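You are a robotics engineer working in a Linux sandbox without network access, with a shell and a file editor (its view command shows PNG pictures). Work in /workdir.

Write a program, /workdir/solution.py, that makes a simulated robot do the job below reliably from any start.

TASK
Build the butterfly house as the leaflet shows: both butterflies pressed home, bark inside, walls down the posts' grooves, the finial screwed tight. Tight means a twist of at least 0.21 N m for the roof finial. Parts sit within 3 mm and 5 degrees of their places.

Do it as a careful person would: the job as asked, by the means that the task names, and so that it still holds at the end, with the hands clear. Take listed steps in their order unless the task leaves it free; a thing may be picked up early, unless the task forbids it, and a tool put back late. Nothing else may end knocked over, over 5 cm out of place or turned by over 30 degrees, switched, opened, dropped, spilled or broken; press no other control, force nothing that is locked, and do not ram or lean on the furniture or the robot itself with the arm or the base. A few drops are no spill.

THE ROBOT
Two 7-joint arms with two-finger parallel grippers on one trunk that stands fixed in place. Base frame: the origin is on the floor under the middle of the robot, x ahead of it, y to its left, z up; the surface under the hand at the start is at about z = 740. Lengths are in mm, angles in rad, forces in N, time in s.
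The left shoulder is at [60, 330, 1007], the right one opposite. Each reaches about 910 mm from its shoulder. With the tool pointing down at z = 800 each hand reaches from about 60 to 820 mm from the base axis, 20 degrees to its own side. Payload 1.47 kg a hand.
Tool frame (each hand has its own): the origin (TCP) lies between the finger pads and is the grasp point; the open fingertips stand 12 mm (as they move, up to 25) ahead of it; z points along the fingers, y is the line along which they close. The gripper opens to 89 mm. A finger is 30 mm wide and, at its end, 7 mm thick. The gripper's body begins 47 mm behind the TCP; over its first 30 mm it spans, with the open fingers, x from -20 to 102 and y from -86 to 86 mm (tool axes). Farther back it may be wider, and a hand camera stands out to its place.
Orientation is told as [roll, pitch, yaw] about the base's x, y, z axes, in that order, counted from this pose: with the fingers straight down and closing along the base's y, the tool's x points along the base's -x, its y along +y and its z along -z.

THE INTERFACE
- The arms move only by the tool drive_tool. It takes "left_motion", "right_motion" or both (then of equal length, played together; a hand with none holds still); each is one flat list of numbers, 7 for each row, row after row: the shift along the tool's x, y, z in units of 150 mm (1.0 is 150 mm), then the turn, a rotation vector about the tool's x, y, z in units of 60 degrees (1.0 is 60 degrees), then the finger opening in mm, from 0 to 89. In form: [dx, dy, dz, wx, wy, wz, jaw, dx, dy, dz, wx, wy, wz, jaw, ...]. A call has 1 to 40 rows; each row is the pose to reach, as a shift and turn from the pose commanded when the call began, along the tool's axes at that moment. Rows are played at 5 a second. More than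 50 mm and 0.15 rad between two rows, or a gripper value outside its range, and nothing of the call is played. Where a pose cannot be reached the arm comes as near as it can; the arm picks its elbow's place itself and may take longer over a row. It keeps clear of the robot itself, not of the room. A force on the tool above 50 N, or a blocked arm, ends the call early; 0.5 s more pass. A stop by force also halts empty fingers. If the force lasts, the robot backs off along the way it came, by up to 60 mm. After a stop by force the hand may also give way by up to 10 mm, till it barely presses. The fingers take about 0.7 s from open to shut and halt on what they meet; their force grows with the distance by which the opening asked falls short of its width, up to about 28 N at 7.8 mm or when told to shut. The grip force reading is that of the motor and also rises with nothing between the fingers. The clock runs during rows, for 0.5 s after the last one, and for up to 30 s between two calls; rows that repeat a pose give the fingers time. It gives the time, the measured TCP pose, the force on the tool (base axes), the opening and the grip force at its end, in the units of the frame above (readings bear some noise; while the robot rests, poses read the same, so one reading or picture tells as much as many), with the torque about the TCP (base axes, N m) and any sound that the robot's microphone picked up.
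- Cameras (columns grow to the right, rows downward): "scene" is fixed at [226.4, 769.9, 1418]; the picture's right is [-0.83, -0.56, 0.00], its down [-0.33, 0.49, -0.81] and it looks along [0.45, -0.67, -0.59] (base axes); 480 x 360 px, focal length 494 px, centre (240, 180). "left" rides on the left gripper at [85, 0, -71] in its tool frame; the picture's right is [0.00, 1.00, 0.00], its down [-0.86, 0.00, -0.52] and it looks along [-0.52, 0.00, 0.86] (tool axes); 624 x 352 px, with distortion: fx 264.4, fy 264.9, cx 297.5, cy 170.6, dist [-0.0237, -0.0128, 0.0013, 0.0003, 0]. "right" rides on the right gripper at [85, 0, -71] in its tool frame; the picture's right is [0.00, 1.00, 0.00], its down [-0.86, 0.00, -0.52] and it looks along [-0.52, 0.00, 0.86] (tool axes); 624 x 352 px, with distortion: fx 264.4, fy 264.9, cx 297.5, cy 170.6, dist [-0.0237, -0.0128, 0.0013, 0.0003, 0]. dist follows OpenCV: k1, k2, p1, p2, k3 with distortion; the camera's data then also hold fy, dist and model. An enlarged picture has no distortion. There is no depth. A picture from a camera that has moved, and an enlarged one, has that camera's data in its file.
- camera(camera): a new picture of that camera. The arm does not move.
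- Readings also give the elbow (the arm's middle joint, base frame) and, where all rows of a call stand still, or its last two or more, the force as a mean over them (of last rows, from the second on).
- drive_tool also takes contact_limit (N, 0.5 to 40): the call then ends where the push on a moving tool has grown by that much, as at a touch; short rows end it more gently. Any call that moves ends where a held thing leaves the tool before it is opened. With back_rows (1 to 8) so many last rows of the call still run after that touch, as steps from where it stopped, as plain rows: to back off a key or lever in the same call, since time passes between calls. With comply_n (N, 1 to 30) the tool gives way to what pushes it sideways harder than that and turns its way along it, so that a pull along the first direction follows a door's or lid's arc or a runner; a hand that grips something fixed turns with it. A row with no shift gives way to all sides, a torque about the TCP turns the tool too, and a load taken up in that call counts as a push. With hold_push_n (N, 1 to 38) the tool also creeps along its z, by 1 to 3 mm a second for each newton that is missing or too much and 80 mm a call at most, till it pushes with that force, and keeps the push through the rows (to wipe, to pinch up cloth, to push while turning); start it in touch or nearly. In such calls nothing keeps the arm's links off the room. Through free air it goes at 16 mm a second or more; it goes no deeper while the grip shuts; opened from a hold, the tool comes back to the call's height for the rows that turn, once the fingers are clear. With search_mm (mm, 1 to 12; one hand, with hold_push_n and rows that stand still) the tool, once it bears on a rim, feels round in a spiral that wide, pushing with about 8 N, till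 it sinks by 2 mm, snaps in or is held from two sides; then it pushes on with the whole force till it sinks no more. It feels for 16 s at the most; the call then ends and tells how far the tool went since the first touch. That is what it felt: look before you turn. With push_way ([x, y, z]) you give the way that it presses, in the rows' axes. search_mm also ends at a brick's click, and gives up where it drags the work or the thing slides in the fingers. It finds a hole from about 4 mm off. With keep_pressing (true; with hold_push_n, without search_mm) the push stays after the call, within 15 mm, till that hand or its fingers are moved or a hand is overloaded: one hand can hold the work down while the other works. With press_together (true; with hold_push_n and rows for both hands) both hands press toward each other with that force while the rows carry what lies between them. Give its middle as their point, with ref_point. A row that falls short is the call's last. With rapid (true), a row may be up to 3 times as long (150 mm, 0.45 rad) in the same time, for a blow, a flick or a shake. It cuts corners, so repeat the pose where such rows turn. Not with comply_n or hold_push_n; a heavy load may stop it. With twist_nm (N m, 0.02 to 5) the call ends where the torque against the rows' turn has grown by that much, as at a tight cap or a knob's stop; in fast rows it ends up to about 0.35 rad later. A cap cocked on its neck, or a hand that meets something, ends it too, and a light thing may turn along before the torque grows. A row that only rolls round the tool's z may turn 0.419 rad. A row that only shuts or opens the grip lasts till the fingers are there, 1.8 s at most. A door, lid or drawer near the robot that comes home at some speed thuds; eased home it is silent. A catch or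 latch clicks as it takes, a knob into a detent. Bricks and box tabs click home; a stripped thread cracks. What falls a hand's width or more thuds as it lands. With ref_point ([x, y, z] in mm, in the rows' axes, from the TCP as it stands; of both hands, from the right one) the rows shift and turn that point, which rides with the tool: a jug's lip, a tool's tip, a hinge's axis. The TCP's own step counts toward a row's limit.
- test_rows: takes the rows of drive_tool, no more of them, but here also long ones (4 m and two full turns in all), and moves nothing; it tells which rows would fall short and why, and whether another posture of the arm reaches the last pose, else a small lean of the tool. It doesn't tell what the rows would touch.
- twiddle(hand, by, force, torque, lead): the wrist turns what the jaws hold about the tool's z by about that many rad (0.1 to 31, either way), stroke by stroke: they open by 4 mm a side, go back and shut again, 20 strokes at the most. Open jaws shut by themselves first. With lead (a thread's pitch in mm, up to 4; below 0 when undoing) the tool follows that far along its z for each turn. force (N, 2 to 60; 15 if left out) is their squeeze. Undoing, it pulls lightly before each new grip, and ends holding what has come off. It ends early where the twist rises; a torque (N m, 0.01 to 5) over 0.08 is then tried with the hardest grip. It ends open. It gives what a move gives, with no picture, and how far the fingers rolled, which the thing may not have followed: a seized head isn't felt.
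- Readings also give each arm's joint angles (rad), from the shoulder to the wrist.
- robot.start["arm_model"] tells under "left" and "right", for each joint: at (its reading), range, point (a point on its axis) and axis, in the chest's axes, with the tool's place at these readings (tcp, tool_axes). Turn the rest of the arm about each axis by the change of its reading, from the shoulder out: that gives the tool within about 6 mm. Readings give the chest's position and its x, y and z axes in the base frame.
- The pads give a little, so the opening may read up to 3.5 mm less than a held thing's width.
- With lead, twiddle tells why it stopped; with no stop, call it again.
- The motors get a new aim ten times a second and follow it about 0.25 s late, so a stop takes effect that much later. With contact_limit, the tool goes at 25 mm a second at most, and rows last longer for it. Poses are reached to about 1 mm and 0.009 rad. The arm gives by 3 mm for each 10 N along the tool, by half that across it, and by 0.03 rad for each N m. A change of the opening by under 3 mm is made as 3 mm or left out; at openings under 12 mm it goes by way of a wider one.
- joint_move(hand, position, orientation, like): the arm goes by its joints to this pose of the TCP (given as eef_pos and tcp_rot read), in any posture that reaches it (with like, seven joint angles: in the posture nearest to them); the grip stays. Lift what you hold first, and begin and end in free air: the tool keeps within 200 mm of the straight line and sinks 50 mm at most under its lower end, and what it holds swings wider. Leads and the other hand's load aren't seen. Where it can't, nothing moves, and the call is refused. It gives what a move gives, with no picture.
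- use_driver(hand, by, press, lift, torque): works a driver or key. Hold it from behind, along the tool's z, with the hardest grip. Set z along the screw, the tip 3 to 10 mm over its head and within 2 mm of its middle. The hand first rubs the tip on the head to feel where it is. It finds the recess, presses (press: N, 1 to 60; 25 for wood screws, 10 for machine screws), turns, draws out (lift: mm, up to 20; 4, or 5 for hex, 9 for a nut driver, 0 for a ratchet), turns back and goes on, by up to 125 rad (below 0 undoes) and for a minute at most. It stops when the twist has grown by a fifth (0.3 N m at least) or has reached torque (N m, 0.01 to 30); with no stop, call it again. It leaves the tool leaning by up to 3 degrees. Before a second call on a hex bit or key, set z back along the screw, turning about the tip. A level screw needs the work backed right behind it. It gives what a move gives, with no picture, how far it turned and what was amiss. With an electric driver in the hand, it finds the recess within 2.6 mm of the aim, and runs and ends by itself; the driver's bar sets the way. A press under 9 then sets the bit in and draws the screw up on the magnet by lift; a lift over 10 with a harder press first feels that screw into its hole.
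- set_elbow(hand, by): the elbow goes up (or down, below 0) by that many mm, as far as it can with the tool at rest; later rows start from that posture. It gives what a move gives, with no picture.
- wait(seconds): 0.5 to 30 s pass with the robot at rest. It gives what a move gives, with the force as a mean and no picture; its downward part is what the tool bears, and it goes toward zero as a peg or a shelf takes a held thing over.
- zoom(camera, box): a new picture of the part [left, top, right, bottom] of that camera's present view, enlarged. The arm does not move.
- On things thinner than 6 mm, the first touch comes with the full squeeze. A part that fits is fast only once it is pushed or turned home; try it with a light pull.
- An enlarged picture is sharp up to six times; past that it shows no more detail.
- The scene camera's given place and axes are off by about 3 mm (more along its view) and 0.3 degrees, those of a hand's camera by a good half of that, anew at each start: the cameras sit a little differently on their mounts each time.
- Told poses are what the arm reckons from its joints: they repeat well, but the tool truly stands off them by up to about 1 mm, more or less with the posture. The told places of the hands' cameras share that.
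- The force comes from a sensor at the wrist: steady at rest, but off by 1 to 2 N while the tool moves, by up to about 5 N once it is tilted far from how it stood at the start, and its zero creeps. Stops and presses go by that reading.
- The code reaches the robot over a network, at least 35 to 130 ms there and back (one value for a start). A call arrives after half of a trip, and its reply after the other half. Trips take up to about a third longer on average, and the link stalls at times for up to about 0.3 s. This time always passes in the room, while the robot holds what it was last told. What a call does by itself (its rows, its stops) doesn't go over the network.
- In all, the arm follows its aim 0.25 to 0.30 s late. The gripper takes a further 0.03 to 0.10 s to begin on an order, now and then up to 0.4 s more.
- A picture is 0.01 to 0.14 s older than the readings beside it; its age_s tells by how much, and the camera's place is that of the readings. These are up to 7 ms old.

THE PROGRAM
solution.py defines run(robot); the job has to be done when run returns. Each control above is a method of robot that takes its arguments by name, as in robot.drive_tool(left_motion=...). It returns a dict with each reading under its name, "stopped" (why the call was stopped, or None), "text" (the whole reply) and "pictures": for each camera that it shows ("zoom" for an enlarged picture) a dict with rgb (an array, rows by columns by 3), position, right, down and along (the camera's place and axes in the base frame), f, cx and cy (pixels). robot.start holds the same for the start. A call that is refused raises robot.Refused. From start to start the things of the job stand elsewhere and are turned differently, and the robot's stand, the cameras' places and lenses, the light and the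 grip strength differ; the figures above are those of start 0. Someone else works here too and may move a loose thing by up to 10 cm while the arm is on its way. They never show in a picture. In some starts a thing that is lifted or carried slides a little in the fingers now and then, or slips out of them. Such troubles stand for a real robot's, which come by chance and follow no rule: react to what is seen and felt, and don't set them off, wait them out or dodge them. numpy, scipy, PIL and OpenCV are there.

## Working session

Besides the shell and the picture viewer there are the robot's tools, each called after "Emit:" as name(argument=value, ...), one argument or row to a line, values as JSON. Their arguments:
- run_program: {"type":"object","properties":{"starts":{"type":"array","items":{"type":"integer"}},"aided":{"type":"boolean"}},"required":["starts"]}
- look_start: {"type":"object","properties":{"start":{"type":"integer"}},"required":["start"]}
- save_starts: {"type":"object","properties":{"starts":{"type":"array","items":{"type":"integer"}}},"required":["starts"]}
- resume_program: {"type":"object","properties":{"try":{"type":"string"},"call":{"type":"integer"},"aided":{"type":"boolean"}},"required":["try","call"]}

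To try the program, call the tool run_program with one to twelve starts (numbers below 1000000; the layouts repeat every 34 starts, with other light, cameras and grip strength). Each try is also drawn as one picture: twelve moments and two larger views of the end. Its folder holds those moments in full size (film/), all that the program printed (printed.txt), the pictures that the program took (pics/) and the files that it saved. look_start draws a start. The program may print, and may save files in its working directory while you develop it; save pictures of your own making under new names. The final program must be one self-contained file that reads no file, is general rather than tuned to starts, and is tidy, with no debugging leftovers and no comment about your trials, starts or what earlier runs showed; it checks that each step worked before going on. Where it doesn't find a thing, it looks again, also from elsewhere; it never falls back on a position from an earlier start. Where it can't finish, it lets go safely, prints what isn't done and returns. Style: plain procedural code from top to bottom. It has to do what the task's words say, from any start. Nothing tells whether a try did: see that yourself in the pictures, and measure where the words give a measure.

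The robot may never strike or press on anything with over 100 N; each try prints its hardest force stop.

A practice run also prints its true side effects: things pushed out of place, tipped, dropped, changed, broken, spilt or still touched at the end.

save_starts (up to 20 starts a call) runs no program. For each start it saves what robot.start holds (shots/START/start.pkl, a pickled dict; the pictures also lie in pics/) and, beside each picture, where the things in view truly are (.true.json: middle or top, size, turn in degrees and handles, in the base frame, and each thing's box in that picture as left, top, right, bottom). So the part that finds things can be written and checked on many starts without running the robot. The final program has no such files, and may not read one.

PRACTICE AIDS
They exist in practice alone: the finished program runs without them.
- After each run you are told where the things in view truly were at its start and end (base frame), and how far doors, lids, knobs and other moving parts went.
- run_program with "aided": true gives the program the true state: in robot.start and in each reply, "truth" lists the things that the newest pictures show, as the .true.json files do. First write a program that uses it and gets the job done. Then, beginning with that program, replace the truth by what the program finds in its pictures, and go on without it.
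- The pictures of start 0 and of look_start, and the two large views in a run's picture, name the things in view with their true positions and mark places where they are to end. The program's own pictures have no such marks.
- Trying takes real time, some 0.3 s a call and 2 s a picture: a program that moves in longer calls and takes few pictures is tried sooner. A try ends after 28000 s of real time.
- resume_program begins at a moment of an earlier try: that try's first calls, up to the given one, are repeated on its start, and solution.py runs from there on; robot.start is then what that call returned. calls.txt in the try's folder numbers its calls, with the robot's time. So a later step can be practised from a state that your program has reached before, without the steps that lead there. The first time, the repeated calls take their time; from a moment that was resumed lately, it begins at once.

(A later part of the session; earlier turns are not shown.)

```bash
cd /workdir && ls && wc -l src/*.py && cat src/a_shapes.py
```

```text
__pycache__
base.py
dev.py
kin.py
kin0.py
lay.py
mock.py
mont.py
ortho.py
pics
probe.py
runs
shots
solution.py
src
start0
t1.py
t2.py
t3.py
t4.py
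t5.py
tmp
truths.py
  234 src/a_shapes.py
  209 src/b_arms.py
  170 src/c_fit.py
  134 src/d_robot.py
  262 src/e_find.py
 1009 total
"""Builds the butterfly house that the leaflet shows.

Lengths are in mm. A pose is a 4 x 4 matrix. Every thing is modelled by convex solids; the same
models serve to find it in pictures and to keep the arms clear of it.
"""
import functools
import itertools

import cv2
import numpy as np
from scipy.sparse.csgraph import dijkstra
from scipy.spatial import ConvexHull
from scipy.spatial.transform import Rotation

DEG = np.pi / 180
X, Y, Z = np.eye(3)
HANDS = ("left", "right")
RNG = np.random.default_rng(0)
EDGE_DATA = ("edge", "along", "n1", "n2", "smooth")


# ---------------------------------------------------------------- poses

def pose(place=(0, 0, 0), turn=None):
    T = np.eye(4)
    T[:3, 3] = place
    if turn is not None:
        T[:3, :3] = turn
    return T


def rot(vector):
    return Rotation.from_rotvec(vector).as_matrix()


def rotvec(R):
    return Rotation.from_matrix(R[:3, :3]).as_rotvec()


def yawed(degrees, place=(0, 0, 0)):
    return pose(place, rot(Z * degrees * DEG))


def inv(T):
    return pose(-T[:3, :3].T @ T[:3, 3], T[:3, :3].T)


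def at(T, points):
    return np.asarray(points, float) @ T[:3, :3].T + T[:3, 3]


def shifted(T, by):
    return pose(T[:3, 3] + by, T[:3, :3])


def turned(T, vector, about):
    R = rot(vector)
    return pose(about - R @ about, R) @ T


def norm(v):
    return np.linalg.norm(v, axis=-1)


def unit(v):
    return v / np.maximum(norm(v), 1e-9)[..., None]


def apart(A, B):
    """Distance and angle (degrees) between two poses."""
    return norm(A[:3, 3] - B[:3, 3]), norm(rotvec(inv(A) @ B)) / DEG


# ---------------------------------------------------------------- shapes

def solid(points, colour=None):
    """A convex solid: its face planes, triangles and creases."""
    points = np.array(points, float)
    hull = ConvexHull(points)
    normals = hull.equations[:, :3]
    creases = [(*points[np.delete(hull.simplices[i], k)], normals[i], normals[j])
               for i, others in enumerate(hull.neighbors) for k, j in enumerate(others)
               if i < j and normals[i] @ normals[j] < 0.99999]
    first = np.unique(hull.equations.round(4) + 0.0, axis=0, return_index=True)[1]
    return dict(points=points, colour=colour, planes=hull.equations[first], normals=normals,
                triangles=points[hull.simplices], creases=creases, low=points.min(0), high=points.max(0))


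def box(xs, ys, zs, colour=None):
    return solid(list(itertools.product(xs, ys, zs)), colour)


def taper(levels, colour=None, centre=(0, 0)):
    """A stack of rectangles, each given as (z, half length, half width)."""
    return solid([(centre[0] + i * a, centre[1] + j * b, z)
                  for z, a, b in levels for i in (-1, 1) for j in (-1, 1)], colour)


def lathe(levels, colour=None, centre=(0, 0), sides=24):
    """A stack of circles, each given as (z, radius)."""
    angles = np.arange(sides) * 2 * np.pi / sides
    grow = 1 / np.cos(np.pi / sides / 1.25)
    return solid([(centre[0] + grow * r * np.cos(a), centre[1] + grow * r * np.sin(a), z)
                  for z, r in levels for a in angles], colour)


def outside(piece, points):
    """How far points lie outside a solid (below zero: inside)."""
    return (points @ piece["planes"][:, :3].T + piece["planes"][:, 3]).max(-1)


def filled(solids, cuts, points):
    full = np.any([outside(s, points) < 0 for s in solids], axis=0)
    return full & ~np.any([outside(c, points) < 0.01 for c in cuts], axis=0) if cuts else full


def shape(solids, cuts=(), step=1.0):
    """A thing's model: solids less cuts, with points along its edges and points on its skin."""
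    rows = []
    for piece in list(solids) + list(cuts):
        for a, b, n1, n2 in piece["creases"]:
            count = max(1, round(norm(b - a) / step))
            rows += [(a + (b - a) * (k + 0.5) / count, (b - a) / count, n1, n2) for k in range(count)]
    point, along, n1, n2 = np.array(rows).transpose(1, 0, 2)
    angles = (np.arange(16) + 0.37) * np.pi / 8
    ring = n1[:, None] * np.cos(angles)[:, None] + np.cross(unit(along), n1)[:, None] * np.sin(angles)[:, None]
    share = filled(solids, cuts, point[:, None] + 0.2 * ring).mean(1)
    smooth = (n1 * n2).sum(1) > np.cos(24 * DEG)
    keep = (share > 0) & (share < 1) & (smooth | (share != 0.5))
    triangles = np.concatenate([s["triangles"] for s in solids])
    areas = norm(np.cross(triangles[:, 1] - triangles[:, 0], triangles[:, 2] - triangles[:, 0])) / 2
    pick = RNG.choice(len(areas), 1500, p=areas / areas.sum())
    skin = (triangles[pick] * RNG.dirichlet([1, 1, 1], len(pick))[..., None]).sum(1)
    normal = np.concatenate([s["normals"] for s in solids])[pick]
    colour = np.array([s["colour"] for s in solids for _ in s["triangles"]])[pick]
    bare = filled(solids, cuts, skin - 0.1 * normal) & ~filled(solids, (), skin + 0.1 * normal)
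    corners = np.concatenate([s["points"] for s in solids])
    return dict(solids=solids, edge=point[keep], along=along[keep], n1=n1[keep], n2=n2[keep], smooth=smooth[keep],
                skin=skin[bare], normal=normal[bare], colour=colour[bare], area=np.full(bare.sum(), areas.sum() / len(pick)),
                corners=corners, middle=(corners.min(0) + corners.max(0)) / 2, size=norm(np.ptp(corners, axis=0)))


def merged(members):
    """One model of several, each given with its pose."""
    model = {key: np.concatenate([at(T, m[key]) for m, T in members]) for key in ("edge", "skin", "corners")}
    model.update({key: np.concatenate([m[key] @ T[:3, :3].T for m, T in members]) for key in ("along", "n1", "n2", "normal")})
    model.update({key: np.concatenate([m[key] for m, T in members]) for key in ("smooth", "colour", "area")})
    model["solids"] = [solid(at(T, s["points"]), s["colour"]) for m, T in members for s in m["solids"]]
    return dict(model, middle=members[0][0]["middle"], size=norm(np.ptp(model["corners"], axis=0)))


def slot(x, y, length, width, zs):
    return box((x - length / 2, x + length / 2), (y - width / 2, y + width / 2), zs)


def floor_shape():
    cuts = [slot(x, y, 12.6, 12.6, (8, 20)) for x in (-45, 45) for y in (-45, 45)]
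    cuts += [slot(x, 0, 11, 41, (10, 20)) for x in (-19, 19)]
    cuts += [lathe([(8, r), (20, r)], centre=c) for r, c in ((15.5, (0, -98)), (4.2, (-52, -108)), (4.2, (52, -108)))]
    return shape([box((-72, 72), (-132, 66), (0, 20), "cedar"), lathe([(20, 3), (244, 3)], "cedar", sides=16)], cuts)


def post_shape():
    grooves = [[(x, y * w, z) for x in (4, 10) for y in (-1, 1) for z, w in levels]
               for levels in (((11, 3.5), (155, 3.5)), ((155, 3.5), (161, 5.4)))]
    cuts = [solid(np.array(g)[:, order]) for g in grooves for order in ([0, 1, 2], [1, 0, 2])]
    return shape([taper([(11, 10, 10), (161, 10, 10)], "ivory"),
                  taper([(0, 3.5, 3.5), (3, 6, 6), (11, 6, 6)], "ivory")], cuts)


def wall_shape(colour, openings):
    cuts = [solid([(x + 4 * np.cos(a), y, 78 + (half - 4) * np.sign(np.sin(a)) + 4 * np.sin(a))
                   for a in np.arange(7.5, 360, 15) * DEG for y in (-3, 3)]) for x, half in openings]
    return shape([taper([(0, 38, 2), (3, 40, 3), (146, 40, 3), (149, 38, 2)], colour)], cuts)


def butterfly_shape(colour, wing_tip):
    fore = [(1.5, 0), (15, 0.8), *wing_tip, (10.5, 15.5), (5, 10.5)]
    hind = [(1.5, 0), (16, 0.8), (19.5, -5), (18.5, -11.3), (13.5, -15.3), (6, -13.8), (2, -7)]
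    wings = [solid([(side * x, y, z + 0.26 * x) for x, y in outline for z in (49.6, 52.8)], colour)
             for outline in (fore, hind) for side in (-1, 1)]
    return shape([lathe([(0.2, 3), (1.4, 3.9), (11, 3.9)], "pine"), lathe([(11, 6.9), (14.7, 6.9)], "green"),
                  lathe([(14.7, 3.9), (39.2, 3.9)], "green"), box((-7, 7), (-12, 12), (39.2, 51), "black")] + wings,
                 step=0.6)


def rack_shape(length, width, height, cuts):
    return shape([taper([(0, length / 2, width / 2), (height, length / 2, width / 2)], "slate")], cuts)


POST_SEATS = (-75, -25, 25, 75)
WALL_SEATS = ((-52, -50), (52, -50), (-52, 50), (52, 50))
BARK_SEATS = (-90, -40)
STEM_SEATS = (18, 85)
SHAPES = {
    "floor": floor_shape(),
    "post": post_shape(),
    "back wall": wall_shape("pink", []),
    "side wall": wall_shape("teal", [(0, 38)]),
    "front wall": wall_shape("yellow", [(-21, 32), (0, 46), (21, 32)]),
    "bark": shape([taper([(0, 18.5, 3.5), (2.5, 20, 5), (122.5, 20, 5), (125, 18.5, 3.5)], "brown")]),
    "roof": shape([taper([(6, 74, 74), (10, 74, 74), (47, 16, 16)], "red"), taper([(47, 16, 16), (69, 16, 16)], "ivory"),
                   taper([(0, 64, 64), (6, 64, 64)], "ivory")], [slot(0, 0, 7.4, 7.4, (47, 69))]),
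    "cup": shape([lathe([(0, 15), (28, 15)], "copper", sides=32)], [lathe([(4, 12.5), (28, 12.5)], sides=32)], 0.6),
    "finial": shape([lathe([(0, 14.3), (20, 14.3), (26, 10), (33, 3.8)], "brown", sides=32),
                     lathe([(33, 3.8), (40, 2)], "brown", sides=16)], [lathe([(0, 3.5), (12, 3.5)])], 0.6),
    "orange butterfly": butterfly_shape("orange", [(20, 4), (24.6, 16), (21.7, 19.7)]),
    "blue butterfly": butterfly_shape("blue", [(19.5, 2), (23.7, 7), (22.5, 13), (17, 16.7)]),
    "leaflet": shape([solid([(x + 0.5 * up, y, 0.866 * up) for x in (0, 2) for y in (-213, 213) for up in (0, 305)],
                            "paper")], step=2),
    "post rack": rack_shape(200, 56, 20, [slot(x, 0, 13, 13, (8, 20)) for x in POST_SEATS]),
    "wall rack": rack_shape(210, 140, 20, [slot(x, y, 82.5, 7.2, (6, 20)) for x, y in WALL_SEATS]),
    "bark rack": rack_shape(230, 70, 18, [slot(x, 0, 11.5, 41.5, (8, 18)) for x in BARK_SEATS]
                            + [lathe([(6, 4.7), (18, 4.7)], centre=(x, 0)) for x in STEM_SEATS]),
}


def tip_reach(gap):
    """How far the fingertips stand ahead of the TCP at this opening."""
    return np.sqrt(52 ** 2 - (gap / 2 - 9) ** 2) - 26.5


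def finger_solids(gap):
    """Pads, their backs and the linkage, in the tool's frame."""
    half, tip = gap / 2, tip_reach(gap)
    elbow = [np.interp(gap, (0, 10, 30, 60, 89), v) for v in ((52, 57.5, 66, 77.5, 86), (-39.5, -42, -49, -58, -71))]
    pieces = [[(x, half + y, tip + z) for x, z in ((-16, -42), (16, -42), (-16, -3), (16, -3), (-13, 0), (13, 0))
               for y in (0, 6.6)],
              [(x, half + y, tip + z) for x, z in ((-8.5, -42), (8.5, -42), (-8.5, -15), (8.5, -15), (-4, -10.3), (4, -10.3))
               for y in (6.6, 13.4)],
              [(x, y, z) for x in (-15, 15) for y, z in ((half + 2, tip - 42), (half + 16, tip - 42), (10, -55), (40, -55))],
              [(x, y, z) for x in (-8, 8) for y, z in ((half + 16, tip - 42), (elbow[0], elbow[1] + 4),
                                                       (elbow[0], elbow[1] - 4), (40, elbow[1] - 26))]]
    return [solid(np.array(p) * (1, side, 1), "black") for p in pieces for side in (-1, 1)]
```

```bash
cd /workdir && cat src/b_arms.py src/c_fit.py
```

```text
# ---------------------------------------------------------------- the arms and the room that they need

TABLE = 740.0
SHOULDER = {"left": np.array([60, 330, 1007.0]), "right": np.array([60, -330, 1007.0])}
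SIGNS = {"left": np.array([-1, 1, -1, 1, -1, 1, -1.0]), "right": np.ones(7)}
LOWEST = np.array([-3.054, -2.024, -3.054, 0.5, -3.054, -1.658, -3.054])
HIGHEST = np.array([3.054, 2.059, 3.054, 3.0, 3.054, 2.4, 3.054])
UPPER_ARM, FOREARM, WRIST = np.array([[52.5, 0, 293], [-77.5, 0, 342.5], [-76, 0, 97]])
FLANGE = yawed(180, (0, 0, 150))
DOWN = np.diag([-1.0, 1, -1])
CAMERA = pose((85, 0, -70.5), np.array([[0, 1, 0], [-0.855, 0, -0.5186], [-0.5186, 0, 0.855]]).T)
HOUSING = [taper([(-47, 21, 49), (-105, 30, 49), (-150, 37.5, 38)]), box((-58, -30), (-16, 16), (-122, -85)),
           solid(at(CAMERA, list(itertools.product((-15, 15), (-15, 15), (-30, -1))))),
           solid([(x, y, z) for x, z in ((30, -112), (30, -148), (104, -100), (88, -88)) for y in (-12, 12)])]
LINK_BALLS = ((4, np.outer(np.arange(-300, 1, 50), Z), 60), (5, np.array([[-40, 0, 0]]), 62),
              (6, np.outer(np.arange(-135, -20, 22), Z), 52))


def spin(axis, angle):
    """Turns about the y axis (1) or the z axis (2) by an array of angles."""
    i, j = (axis + 1) % 3, (axis + 2) % 3
    R = np.zeros(np.shape(angle) + (3, 3))
    R[..., axis, axis] = 1
    R[..., i, i] = R[..., j, j] = np.cos(angle)
    R[..., j, i] = np.sin(angle)
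    R[..., i, j] = -R[..., j, i]
    return R


def forward(hand, q):
    """The poses of the seven joints and of the tool, for one posture or for many."""
    q = np.asarray(q) * SIGNS[hand]
    frames = [pose(SHOULDER[hand])]
    for k, offset in enumerate((0, 0, 0, UPPER_ARM, FOREARM, 0, WRIST)):
        link = np.zeros(q.shape[:-1] + (4, 4))
        link[..., :3, :3], link[..., :3, 3], link[..., 3, 3] = spin(2 - k % 2, q[..., k]), offset, 1
        frames.append(frames[-1] @ link)
    return frames[1:] + [frames[-1] @ FLANGE]


def postures(hand, T):
    """The postures that bring the tool to a pose, sampled along the last joint."""
    q7 = np.linspace(-2.9, 2.9, 120)
    flange = T @ inv(FLANGE)
    R6 = flange[:3, :3] @ spin(2, -q7)
    wrist = flange[:3, 3] - R6 @ WRIST - SHOULDER[hand]
    cosine = (norm(wrist) ** 2 - norm(UPPER_ARM) ** 2 - norm(FOREARM) ** 2) / (2 * norm(UPPER_ARM) * norm(FOREARM))
    q7, R6, wrist, cosine = (v[np.abs(cosine) < 1] for v in (q7, R6, wrist, cosine))
    q4 = np.arccos(cosine) + np.arccos(unit(UPPER_ARM) @ unit(FOREARM))
    seen4, seen6 = UPPER_ARM @ spin(1, q4) + FOREARM, np.einsum("nij,ni->nj", R6, wrist)
    cosine = seen4[:, 2] / np.hypot(seen6[:, 0], seen6[:, 2])
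    q7, R6, q4, seen4, seen6, cosine = (v[np.abs(cosine) < 1] for v in (q7, R6, q4, seen4, seen6, cosine))
    q6 = -np.arccos(cosine) - np.arctan2(seen6[:, 0], seen6[:, 2])
    seen5 = np.einsum("nij,nj->ni", spin(1, q6), seen6)
    q5 = np.arctan2(seen4[:, 1], seen4[:, 0]) - np.arctan2(seen5[:, 1], seen5[:, 0])
    R3 = R6 @ spin(1, -q6) @ spin(2, -q5) @ spin(1, -q4)
    q1, q2, q3 = np.arctan2(R3[:, 1, 2], R3[:, 0, 2]), np.arccos(R3[:, 2, 2].clip(-1, 1)), np.arctan2(R3[:, 2, 1], -R3[:, 2, 0])
    Q = np.r_[np.c_[q1, q2, q3, q4, q5, q6, q7], np.c_[q1 + np.pi, -q2, q3 + np.pi, q4, q5, q6, q7]]
    return ((Q + np.pi) % (2 * np.pi) - np.pi) * SIGNS[hand]


def strain(Q):
    """How awkward postures are: near a joint's end, stretched, twisted or with a straight wrist."""
    spare = np.minimum(Q - LOWEST, HIGHEST - Q)
    cost = 12 * (np.maximum(0.5 - spare, 0) ** 2).sum(-1) + 0.25 * (Q[..., [0, 2, 4]] ** 2).sum(-1)
    return np.where((spare.min(-1) > 0.15) & (Q[..., 5] > 0.25), cost + np.maximum(0.6 - Q[..., 5], 0), np.inf)


def follow(hand, Q, T):
    """The postures that the arm takes on a short straight way from the postures Q to the pose T (nan: none)."""
    for _ in range(12):
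        frames = forward(hand, Q)
        tool = frames[7]
        miss = np.c_[(T[:3, 3] - tool[:, :3, 3]) / 300,
                     Rotation.from_matrix(T[:3, :3] @ tool[:, :3, :3].transpose(0, 2, 1)).as_rotvec()]
        if norm(miss).max() < 1e-3:
            break
        axes = np.stack([frames[k][:, :3, 2 - k % 2] for k in range(7)], 1) * SIGNS[hand][:, None]
        arms = np.stack([tool[:, :3, 3] - frames[k][:, :3, 3] for k in range(7)], 1)
        rates = np.concatenate([np.cross(axes, arms) / 300, axes], 2)
        step = (rates @ np.linalg.solve(rates.transpose(0, 2, 1) @ rates + 1e-4 * np.eye(6), miss[..., None]))[..., 0]
        Q = Q + step / np.maximum(1, norm(step) / 0.25)[:, None]
    return np.where(norm(miss)[:, None] < 2e-3, Q, np.nan)


def dots(solids, spacing):
    """Points spread over the skins of solids, their corners among them."""
    points = [s["points"] for s in solids]
    for triangle in np.concatenate([s["triangles"] for s in solids]):
        n = int(norm(triangle - np.roll(triangle, 1, 0)).max() * 1.5 / spacing) + 1
        points.append(np.array([(i, j, n - i - j) for i in range(n + 1) for j in range(n + 1 - i)]) / n @ triangle)
    points = np.concatenate(points)
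    return points[np.sort(np.unique(np.rint(points / spacing), axis=0, return_index=True)[1])]


@functools.cache
def gripper_solids(gap):
    return finger_solids(gap) + HOUSING


@functools.cache
def gripper_balls(gap, coarse=False):
    """Points on the gripper, with the room that each needs around it."""
    solids = gripper_solids(gap)
    groups = ((solids[:8], 14, 3), (solids[8:], 22, 8)) if coarse else ((solids[:4], 6, 1), (solids[4:], 12, 5))
    return np.concatenate([np.c_[points, np.full(len(points), room)]
                           for group, spacing, room in groups for points in [dots(group, spacing)]])


@functools.cache
def part_balls(kind):
    points = dots(SHAPES[kind]["solids"], 5 + SHAPES[kind]["size"] / 30)
    return np.c_[points, np.zeros(len(points))]


def placed(T, balls):
    """Balls (x, y, z, radius) as carried by one pose or by many."""
    centres = balls[:, :3] @ np.swapaxes(T[..., :3, :3], -1, -2) + T[..., None, :3, 3]
    return np.concatenate([centres, np.broadcast_to(balls[:, 3:], centres.shape[:-1] + (1,))], -1)


def link_balls(frames):
    return np.concatenate([placed(frames[k], np.c_[points, np.full(len(points), radius)])
                           for k, points, radius in LINK_BALLS], -2)


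def clearance(balls, things, enough=25.0, table=TABLE):
    """The least room between each set of balls and the table or the things."""
    flat = balls.reshape(-1, 4)
    room = np.minimum(flat[:, 2] - flat[:, 3] - table, enough)
    low, high = (flat[:, :3] - flat[:, 3:] - enough).T.copy(), (flat[:, :3] + flat[:, 3:] + enough).T.copy()
    for thing in things:
        model = SHAPES[thing["kind"]]
        corners = at(thing["pose"], model["corners"])
        near = np.flatnonzero(low[2] < corners[:, 2].max())
        for k in (0, 1):
            near = near[(low[k, near] < corners[:, k].max()) & (high[k, near] > corners[:, k].min())]
        if len(near):
            local = at(inv(thing["pose"]), flat[near, :3])
            for piece in model["solids"]:
                beyond = norm(local - local.clip(piece["low"], piece["high"]))
                close = beyond - flat[near, 3] < room[near]
                distance = outside(piece, local[close])
                distance = np.where(distance > 0, np.maximum(distance, beyond[close]), distance) - flat[near[close], 3]
                room[near[close]] = np.minimum(room[near[close]], distance)
    return room.reshape(balls.shape[:-1]).min(-1)


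def reach(hand, poses, things):
    """The easiest postures for straight moves from the first of the poses to each other one, and their strain."""
    if max(norm(at(T, (0, 0, -247)) - SHOULDER[hand]) for T in poses) > 720:
        return None
    Q = postures(hand, poses[0])
    cost = strain(Q)
    if not np.isfinite(cost).any():
        return None
    Q = Q[np.argsort(cost)[:min(np.isfinite(cost).sum(), 25):3]]
    Q = np.stack([Q] + [follow(hand, Q, T) for T in poses[1:]], 1)
    Q = Q[np.isfinite(strain(Q)).all(1)]
    if len(Q):
        Q = Q[clearance(link_balls(forward(hand, Q)), things, 10.0).min(1) > 5]
    if not len(Q):
        return None
    cost = strain(Q).max(1)
    return Q[cost.argmin()], cost.min()


def find_way(hand, start, goal, balls, things):
    """Postures to pass on a free way from one posture to another, with these balls riding on the tool."""
    def room(Q):
        frames = forward(hand, Q)
        tips = placed(frames[7], balls)
        spare = clearance(np.concatenate([tips, link_balls(frames)], 1), things, 40.0)
        return frames[7], np.minimum(spare, tips[..., 0].min(1) - 240)

    def is_free(a, b):
        swing = norm(forward(hand, a)[7][:3, 3] - forward(hand, b)[7][:3, 3]) + 200 * np.abs(a - b).max()
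        tools, spare = room(np.linspace(a, b, int(swing / 14) + 3))
        far = norm(tools[:, None, :3, 3] - ends[:, :3, 3])
        return (spare > np.minimum(wanted, (np.minimum(room_at_ends, wanted) - 3 + 0.25 * far).min(1))).all()

    nodes = np.array([start, goal])
    ends, room_at_ends = room(nodes)
    for wanted, count in ((30, 0), (30, 12), (18, 25), (10, 60)):
        for T, q in zip(ends, nodes[:2]):
            inward = unit((SHOULDER[hand] - T[:3, 3]) * (1, 1, 0))
            for up, back, *aside in RNG.uniform((30, -30, -90, -90), (230, 150, 90, 90), (count, 4)):
                via = follow(hand, q[None], shifted(T, up * Z + back * inward + RNG.random() * np.r_[aside, 0]))
                if np.isfinite(strain(via)[0]) and room(via)[1][0] > wanted:
                    nodes = np.r_[nodes, via]
        length = norm((nodes[:, None] - nodes) * (1.5, 1.5, 1, 1.2, 0.6, 0.6, 0.4)) + 0.4
        free = set()
        for _ in range(6 * count + 1):
            before = dijkstra(length, indices=1, return_predecessors=True)[1]
            if before[0] < 0:
                break
            route = [0]
            while route[-1] != 1:
                route.append(before[route[-1]])
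            for a, b in zip(route, route[1:]):
                if (a, b) not in free and not is_free(nodes[a], nodes[b]):
                    length[a, b] = length[b, a] = 0
                    break
                free.add((a, b))
            else:
                return nodes[route]
    return None


# ---------------------------------------------------------------- fitting a model to the edges in pictures

def project(view, points):
    """Pixels and depths of points."""
    d = at(view["from base"], points)
    depth = np.maximum(d[..., 2], 1.0)
    return d[..., :2] / depth[..., None] * view["f"] + view["centre"], d[..., 2]


def in_picture(view, pixels, border=0):
    height, width = view["rgb"].shape[:2]
    return (pixels >= border).all(-1) & (pixels[..., 0] <= width - 1 - border) & (pixels[..., 1] <= height - 1 - border)


def hidden(points, eye, blockers):
    """Which points have a solid between them and the eye. A blocker is (solids, pose, how far it is widened)."""
    covered = np.zeros(len(points), bool)
    for solids, T, widen in blockers:
        start, end = at(inv(T), points), at(inv(T), eye)
        way = end - start
        for piece in solids:
            middle = (piece["low"] + piece["high"]) / 2
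            nearest = np.clip(((middle - start) * way).sum(1) / (way * way).sum(1), 0, 1)
            near = ~covered & (norm(start + nearest[:, None] * way - middle) < norm(piece["high"] - middle) + widen + 1)
            if near.any():
                planes = piece["planes"]
                offset = start[near] @ planes[:, :3].T + planes[:, 3] - widen
                rate = way[near] @ planes[:, :3].T
                t = -offset / np.where(np.abs(rate) < 1e-9, 1e-9, rate)
                enter, leave = np.where(rate <= -1e-9, t, 0).max(1), np.where(rate > -1e-9, t, 1).min(1)
                covered[near] = np.maximum(enter, 0) < np.minimum(leave, 1)
    return covered


def visible_edges(model, T, view, blockers, most=350):
    """Edge points that a view should show: their places, pixels, normals in the picture and lengths in pixels."""
    eye = view["eye"]
    sight = at(inv(T), eye) - model["edge"]
    outline = ((sight * model["n1"]).sum(1) > 0) != ((sight * model["n2"]).sum(1) > 0)
    use = outline | ~model["smooth"]
    points = at(T, model["edge"][use])
    pixels, depth = project(view, points)
    along = project(view, at(T, (model["edge"] + model["along"])[use]))[0] - pixels
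    length = norm(along) * ((depth > 30) & in_picture(view, pixels, 4))
    spacing = max(3.0, length.sum() / (2 * most))
    count = np.diff(np.floor(np.cumsum(np.r_[0, length]) / spacing))
    index = np.flatnonzero(count)
    index = index[~hidden(points[index], eye, [(model["solids"], T, -0.12)] + blockers)]
    return points[index], pixels[index], unit(along[index]) @ np.array([[0, 1], [-1, 0]]), count[index] * spacing


def pixel_rates(view, points, normals, about):
    """How far each point moves along its normal in the picture for a shift and a turn about a point."""
    d = at(view["from base"], points)
    rate = np.c_[normals, -(normals * d[:, :2]).sum(1) / d[:, 2]] * (view["f"] / d[:, 2:]) @ view["from base"][:3, :3]
    return np.c_[rate, np.cross(points - about, rate)]


def edge_peaks(view, pixels, normals, reach):
    """The changes of colour met along each normal: their offsets in pixels and their strengths (0 to 1)."""
    offsets = np.arange(-reach - 2, reach + 3, dtype=float)
    line = pixels[:, None] + offsets[:, None] * normals[:, None]
    across = (normals @ np.array([[0, 1], [-1, 0]]))[:, None]
    profile = sum(cv2.remap(view["smooth"], (line + k * across).astype(np.float32), None, cv2.INTER_LINEAR,
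                            borderMode=cv2.BORDER_REPLICATE) for k in (-1.5, 0, 1.5)) / 3
    slope = norm(profile[:, 2:] - profile[:, :-2]) / 2
    before, here, after = slope[:, :-2], slope[:, 1:-1], slope[:, 2:]
    contrast = here / (1.5 + 0.018 * profile[:, 2:-2].mean(-1))
    strength = contrast ** 2 / (1 + contrast ** 2) * ((here > before) & (here >= after))
    for k in (2, 3):
        wider = np.pad(here, ((0, 0), (k, k)))
        strength *= here > 0.3 * np.maximum(wider[:, :-2 * k], wider[:, 2 * k:])
    where = offsets[2:-2] + 0.5 * (after - before) / np.maximum(2 * here - before - after, 1e-6) * (strength > 0)
    best = np.argsort(-strength, axis=1)[:, :min(8, reach + 1)]
    return np.take_along_axis(where, best, 1), np.take_along_axis(strength, best, 1)


def doubt(shift, tilt, yaw, height=None):
    """Standard errors of a pose in the base's axes (mm and degrees), as a matrix."""
    return np.diag([shift, shift, shift if height is None else height, tilt * DEG, tilt * DEG, yaw * DEG])


def search_edges(rates, where, strength, weight, start, spread):
    """A random search, narrowing down, for the step that brings the most edge points onto peaks."""
    centre, root = start, np.eye(len(start)) * spread
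    reach = int(np.abs(where).max()) + 2
    grid = np.arange(-reach, reach + 0.1, 0.5)
    rows = np.arange(len(rates))[:, None]
    for _ in range(7):
        blur = np.clip(0.35 * np.median(norm(rates @ root)), 1.2, 6)
        table = (strength[..., None] * np.exp(-0.5 * ((where[..., None] - grid) / blur) ** 2)).max(1)
        table = (table - table.mean(1, keepdims=True) * min(1, reach / blur / 8)) * weight[:, None]
        tries = centre + RNG.normal(size=(700, len(start))) @ root.T
        tries[0] = centre
        cell = np.clip(np.rint((rates @ (tries - start).T + reach) * 2).astype(int), 0, len(grid) - 1)
        score = table[rows, cell].sum(0) / weight.sum() - 0.004 * (tries ** 2).sum(1)
        elite = tries[np.argsort(-score)[:40]]
        centre = elite[:10].mean(0)
        root = np.linalg.cholesky((elite - centre).T @ (elite - centre) / 40 + 1e-8 * np.eye(len(start)))
    return centre


def fit_edges(model, T0, errors, views, blockers, about=None, searches=1):
    """The pose near T0, within its standard errors, at which the model's edges lie on those in the views.

    Views from other arm postures than the last one's get a small shift of their own. Returns the pose, the share
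    of the edges found, and the standard errors that remain."""
    about = at(T0, model["middle"]) if about is None else about
    stands = [s for s in dict.fromkeys(v["stand"] for v in views) if s != views[-1]["stand"]]
    state = np.zeros(6 + 3 * len(stands))
    result = dict(pose=T0, match=0.0, errors=errors, about=about, length=0.0)
    stages = [1.0, 0.5][:searches] + [None, None]
    for number, spread in enumerate(stages):
        step = errors @ state[:6]
        T = shifted(turned(T0, step[3:], about), step[:3])
        rates, where, strength, weight = [], [], [], []
        for view in views:
            own = slice(6 + 3 * stands.index(view["stand"]), 9 + 3 * stands.index(view["stand"])) \
                if view["stand"] in stands else None
            nudge = 0.8 * state[own] if own else np.zeros(3)
            points, pixels, normals, length = visible_edges(model, shifted(T, nudge), view, blockers + view["blockers"])
            if len(points) < 5:
                continue
            rate = pixel_rates(view, points, normals, about + step[:3])
            full = np.zeros((len(points), len(state)))
            full[:, :6] = rate @ errors
            if own:
                full[:, own] = 0.8 * rate[:, :3]
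            reach = int(np.clip(2.5 * spread * np.percentile(norm(full), 80), 7, 70)) if spread else 7
            peaks = edge_peaks(view, pixels, normals, reach)
            for store, value in zip((rates, where, strength, weight), (full, *peaks, length)):
                store.append(value)
        if not rates:
            return result
        rates, where, strength, weight = map(np.concatenate, (rates, where, strength, weight))
        start = state
        if spread:
            few = slice(None, None, 1 + len(rates) // 400)
            state = search_edges(rates[few], where[few], strength[few], weight[few], start, spread)
        for blur in (2.0, 1.5, 1.2, 1.0, 1.0) if number < len(stages) - 1 else (1.0, 0.8, 0.7, 0.7):
            miss = where - (rates @ (state - start))[:, None]
            likely = strength * np.exp(-0.5 * (miss / blur) ** 2)
            best = likely.argmax(1)[:, None]
            miss, likely = np.take_along_axis(miss, best, 1)[:, 0], likely.max(1)
            trust = likely * weight / 12
            information = (rates * trust[:, None]).T @ rates + np.eye(len(state))
            state = state + np.linalg.solve(information, rates.T @ (trust * miss) - state)
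    step = errors @ state[:6]
    found = (strength * np.exp(-0.5 * ((where - (rates @ (state - start))[:, None]) / 1.2) ** 2)).max(1)
    left = errors @ np.linalg.cholesky(np.linalg.inv(information)[:6, :6])
    return dict(pose=shifted(turned(T0, step[3:], about), step[:3]), match=found @ weight / weight.sum(),
                errors=left, about=about + step[:3], length=weight.sum())


def error_at(fit, point):
    """The standard error of a fit at a point, along the base's axes."""
    return norm(fit["errors"][:3] + np.cross(fit["errors"][3:].T, point - fit["about"]).T)


def make_view(picture, stand, correction=(0, 0, 0)):
    """A picture with its camera's pose; the correction is a shift of the camera along its own axes."""
    axes = np.array([picture["right"], picture["down"], picture["along"]], float).T
    axes = Rotation.from_matrix(axes).as_matrix()
    eye = picture["position"] + axes @ correction
    rgb = np.asarray(picture["rgb"])
    return dict(rgb=rgb, smooth=cv2.GaussianBlur(rgb.astype(np.float32), (0, 0), 0.7), f=picture["f"], stand=stand,
                centre=np.array([picture["cx"], picture["cy"]]) - 0.5, eye=eye, blockers=[],
                **{"from base": inv(pose(eye, axes))})
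```

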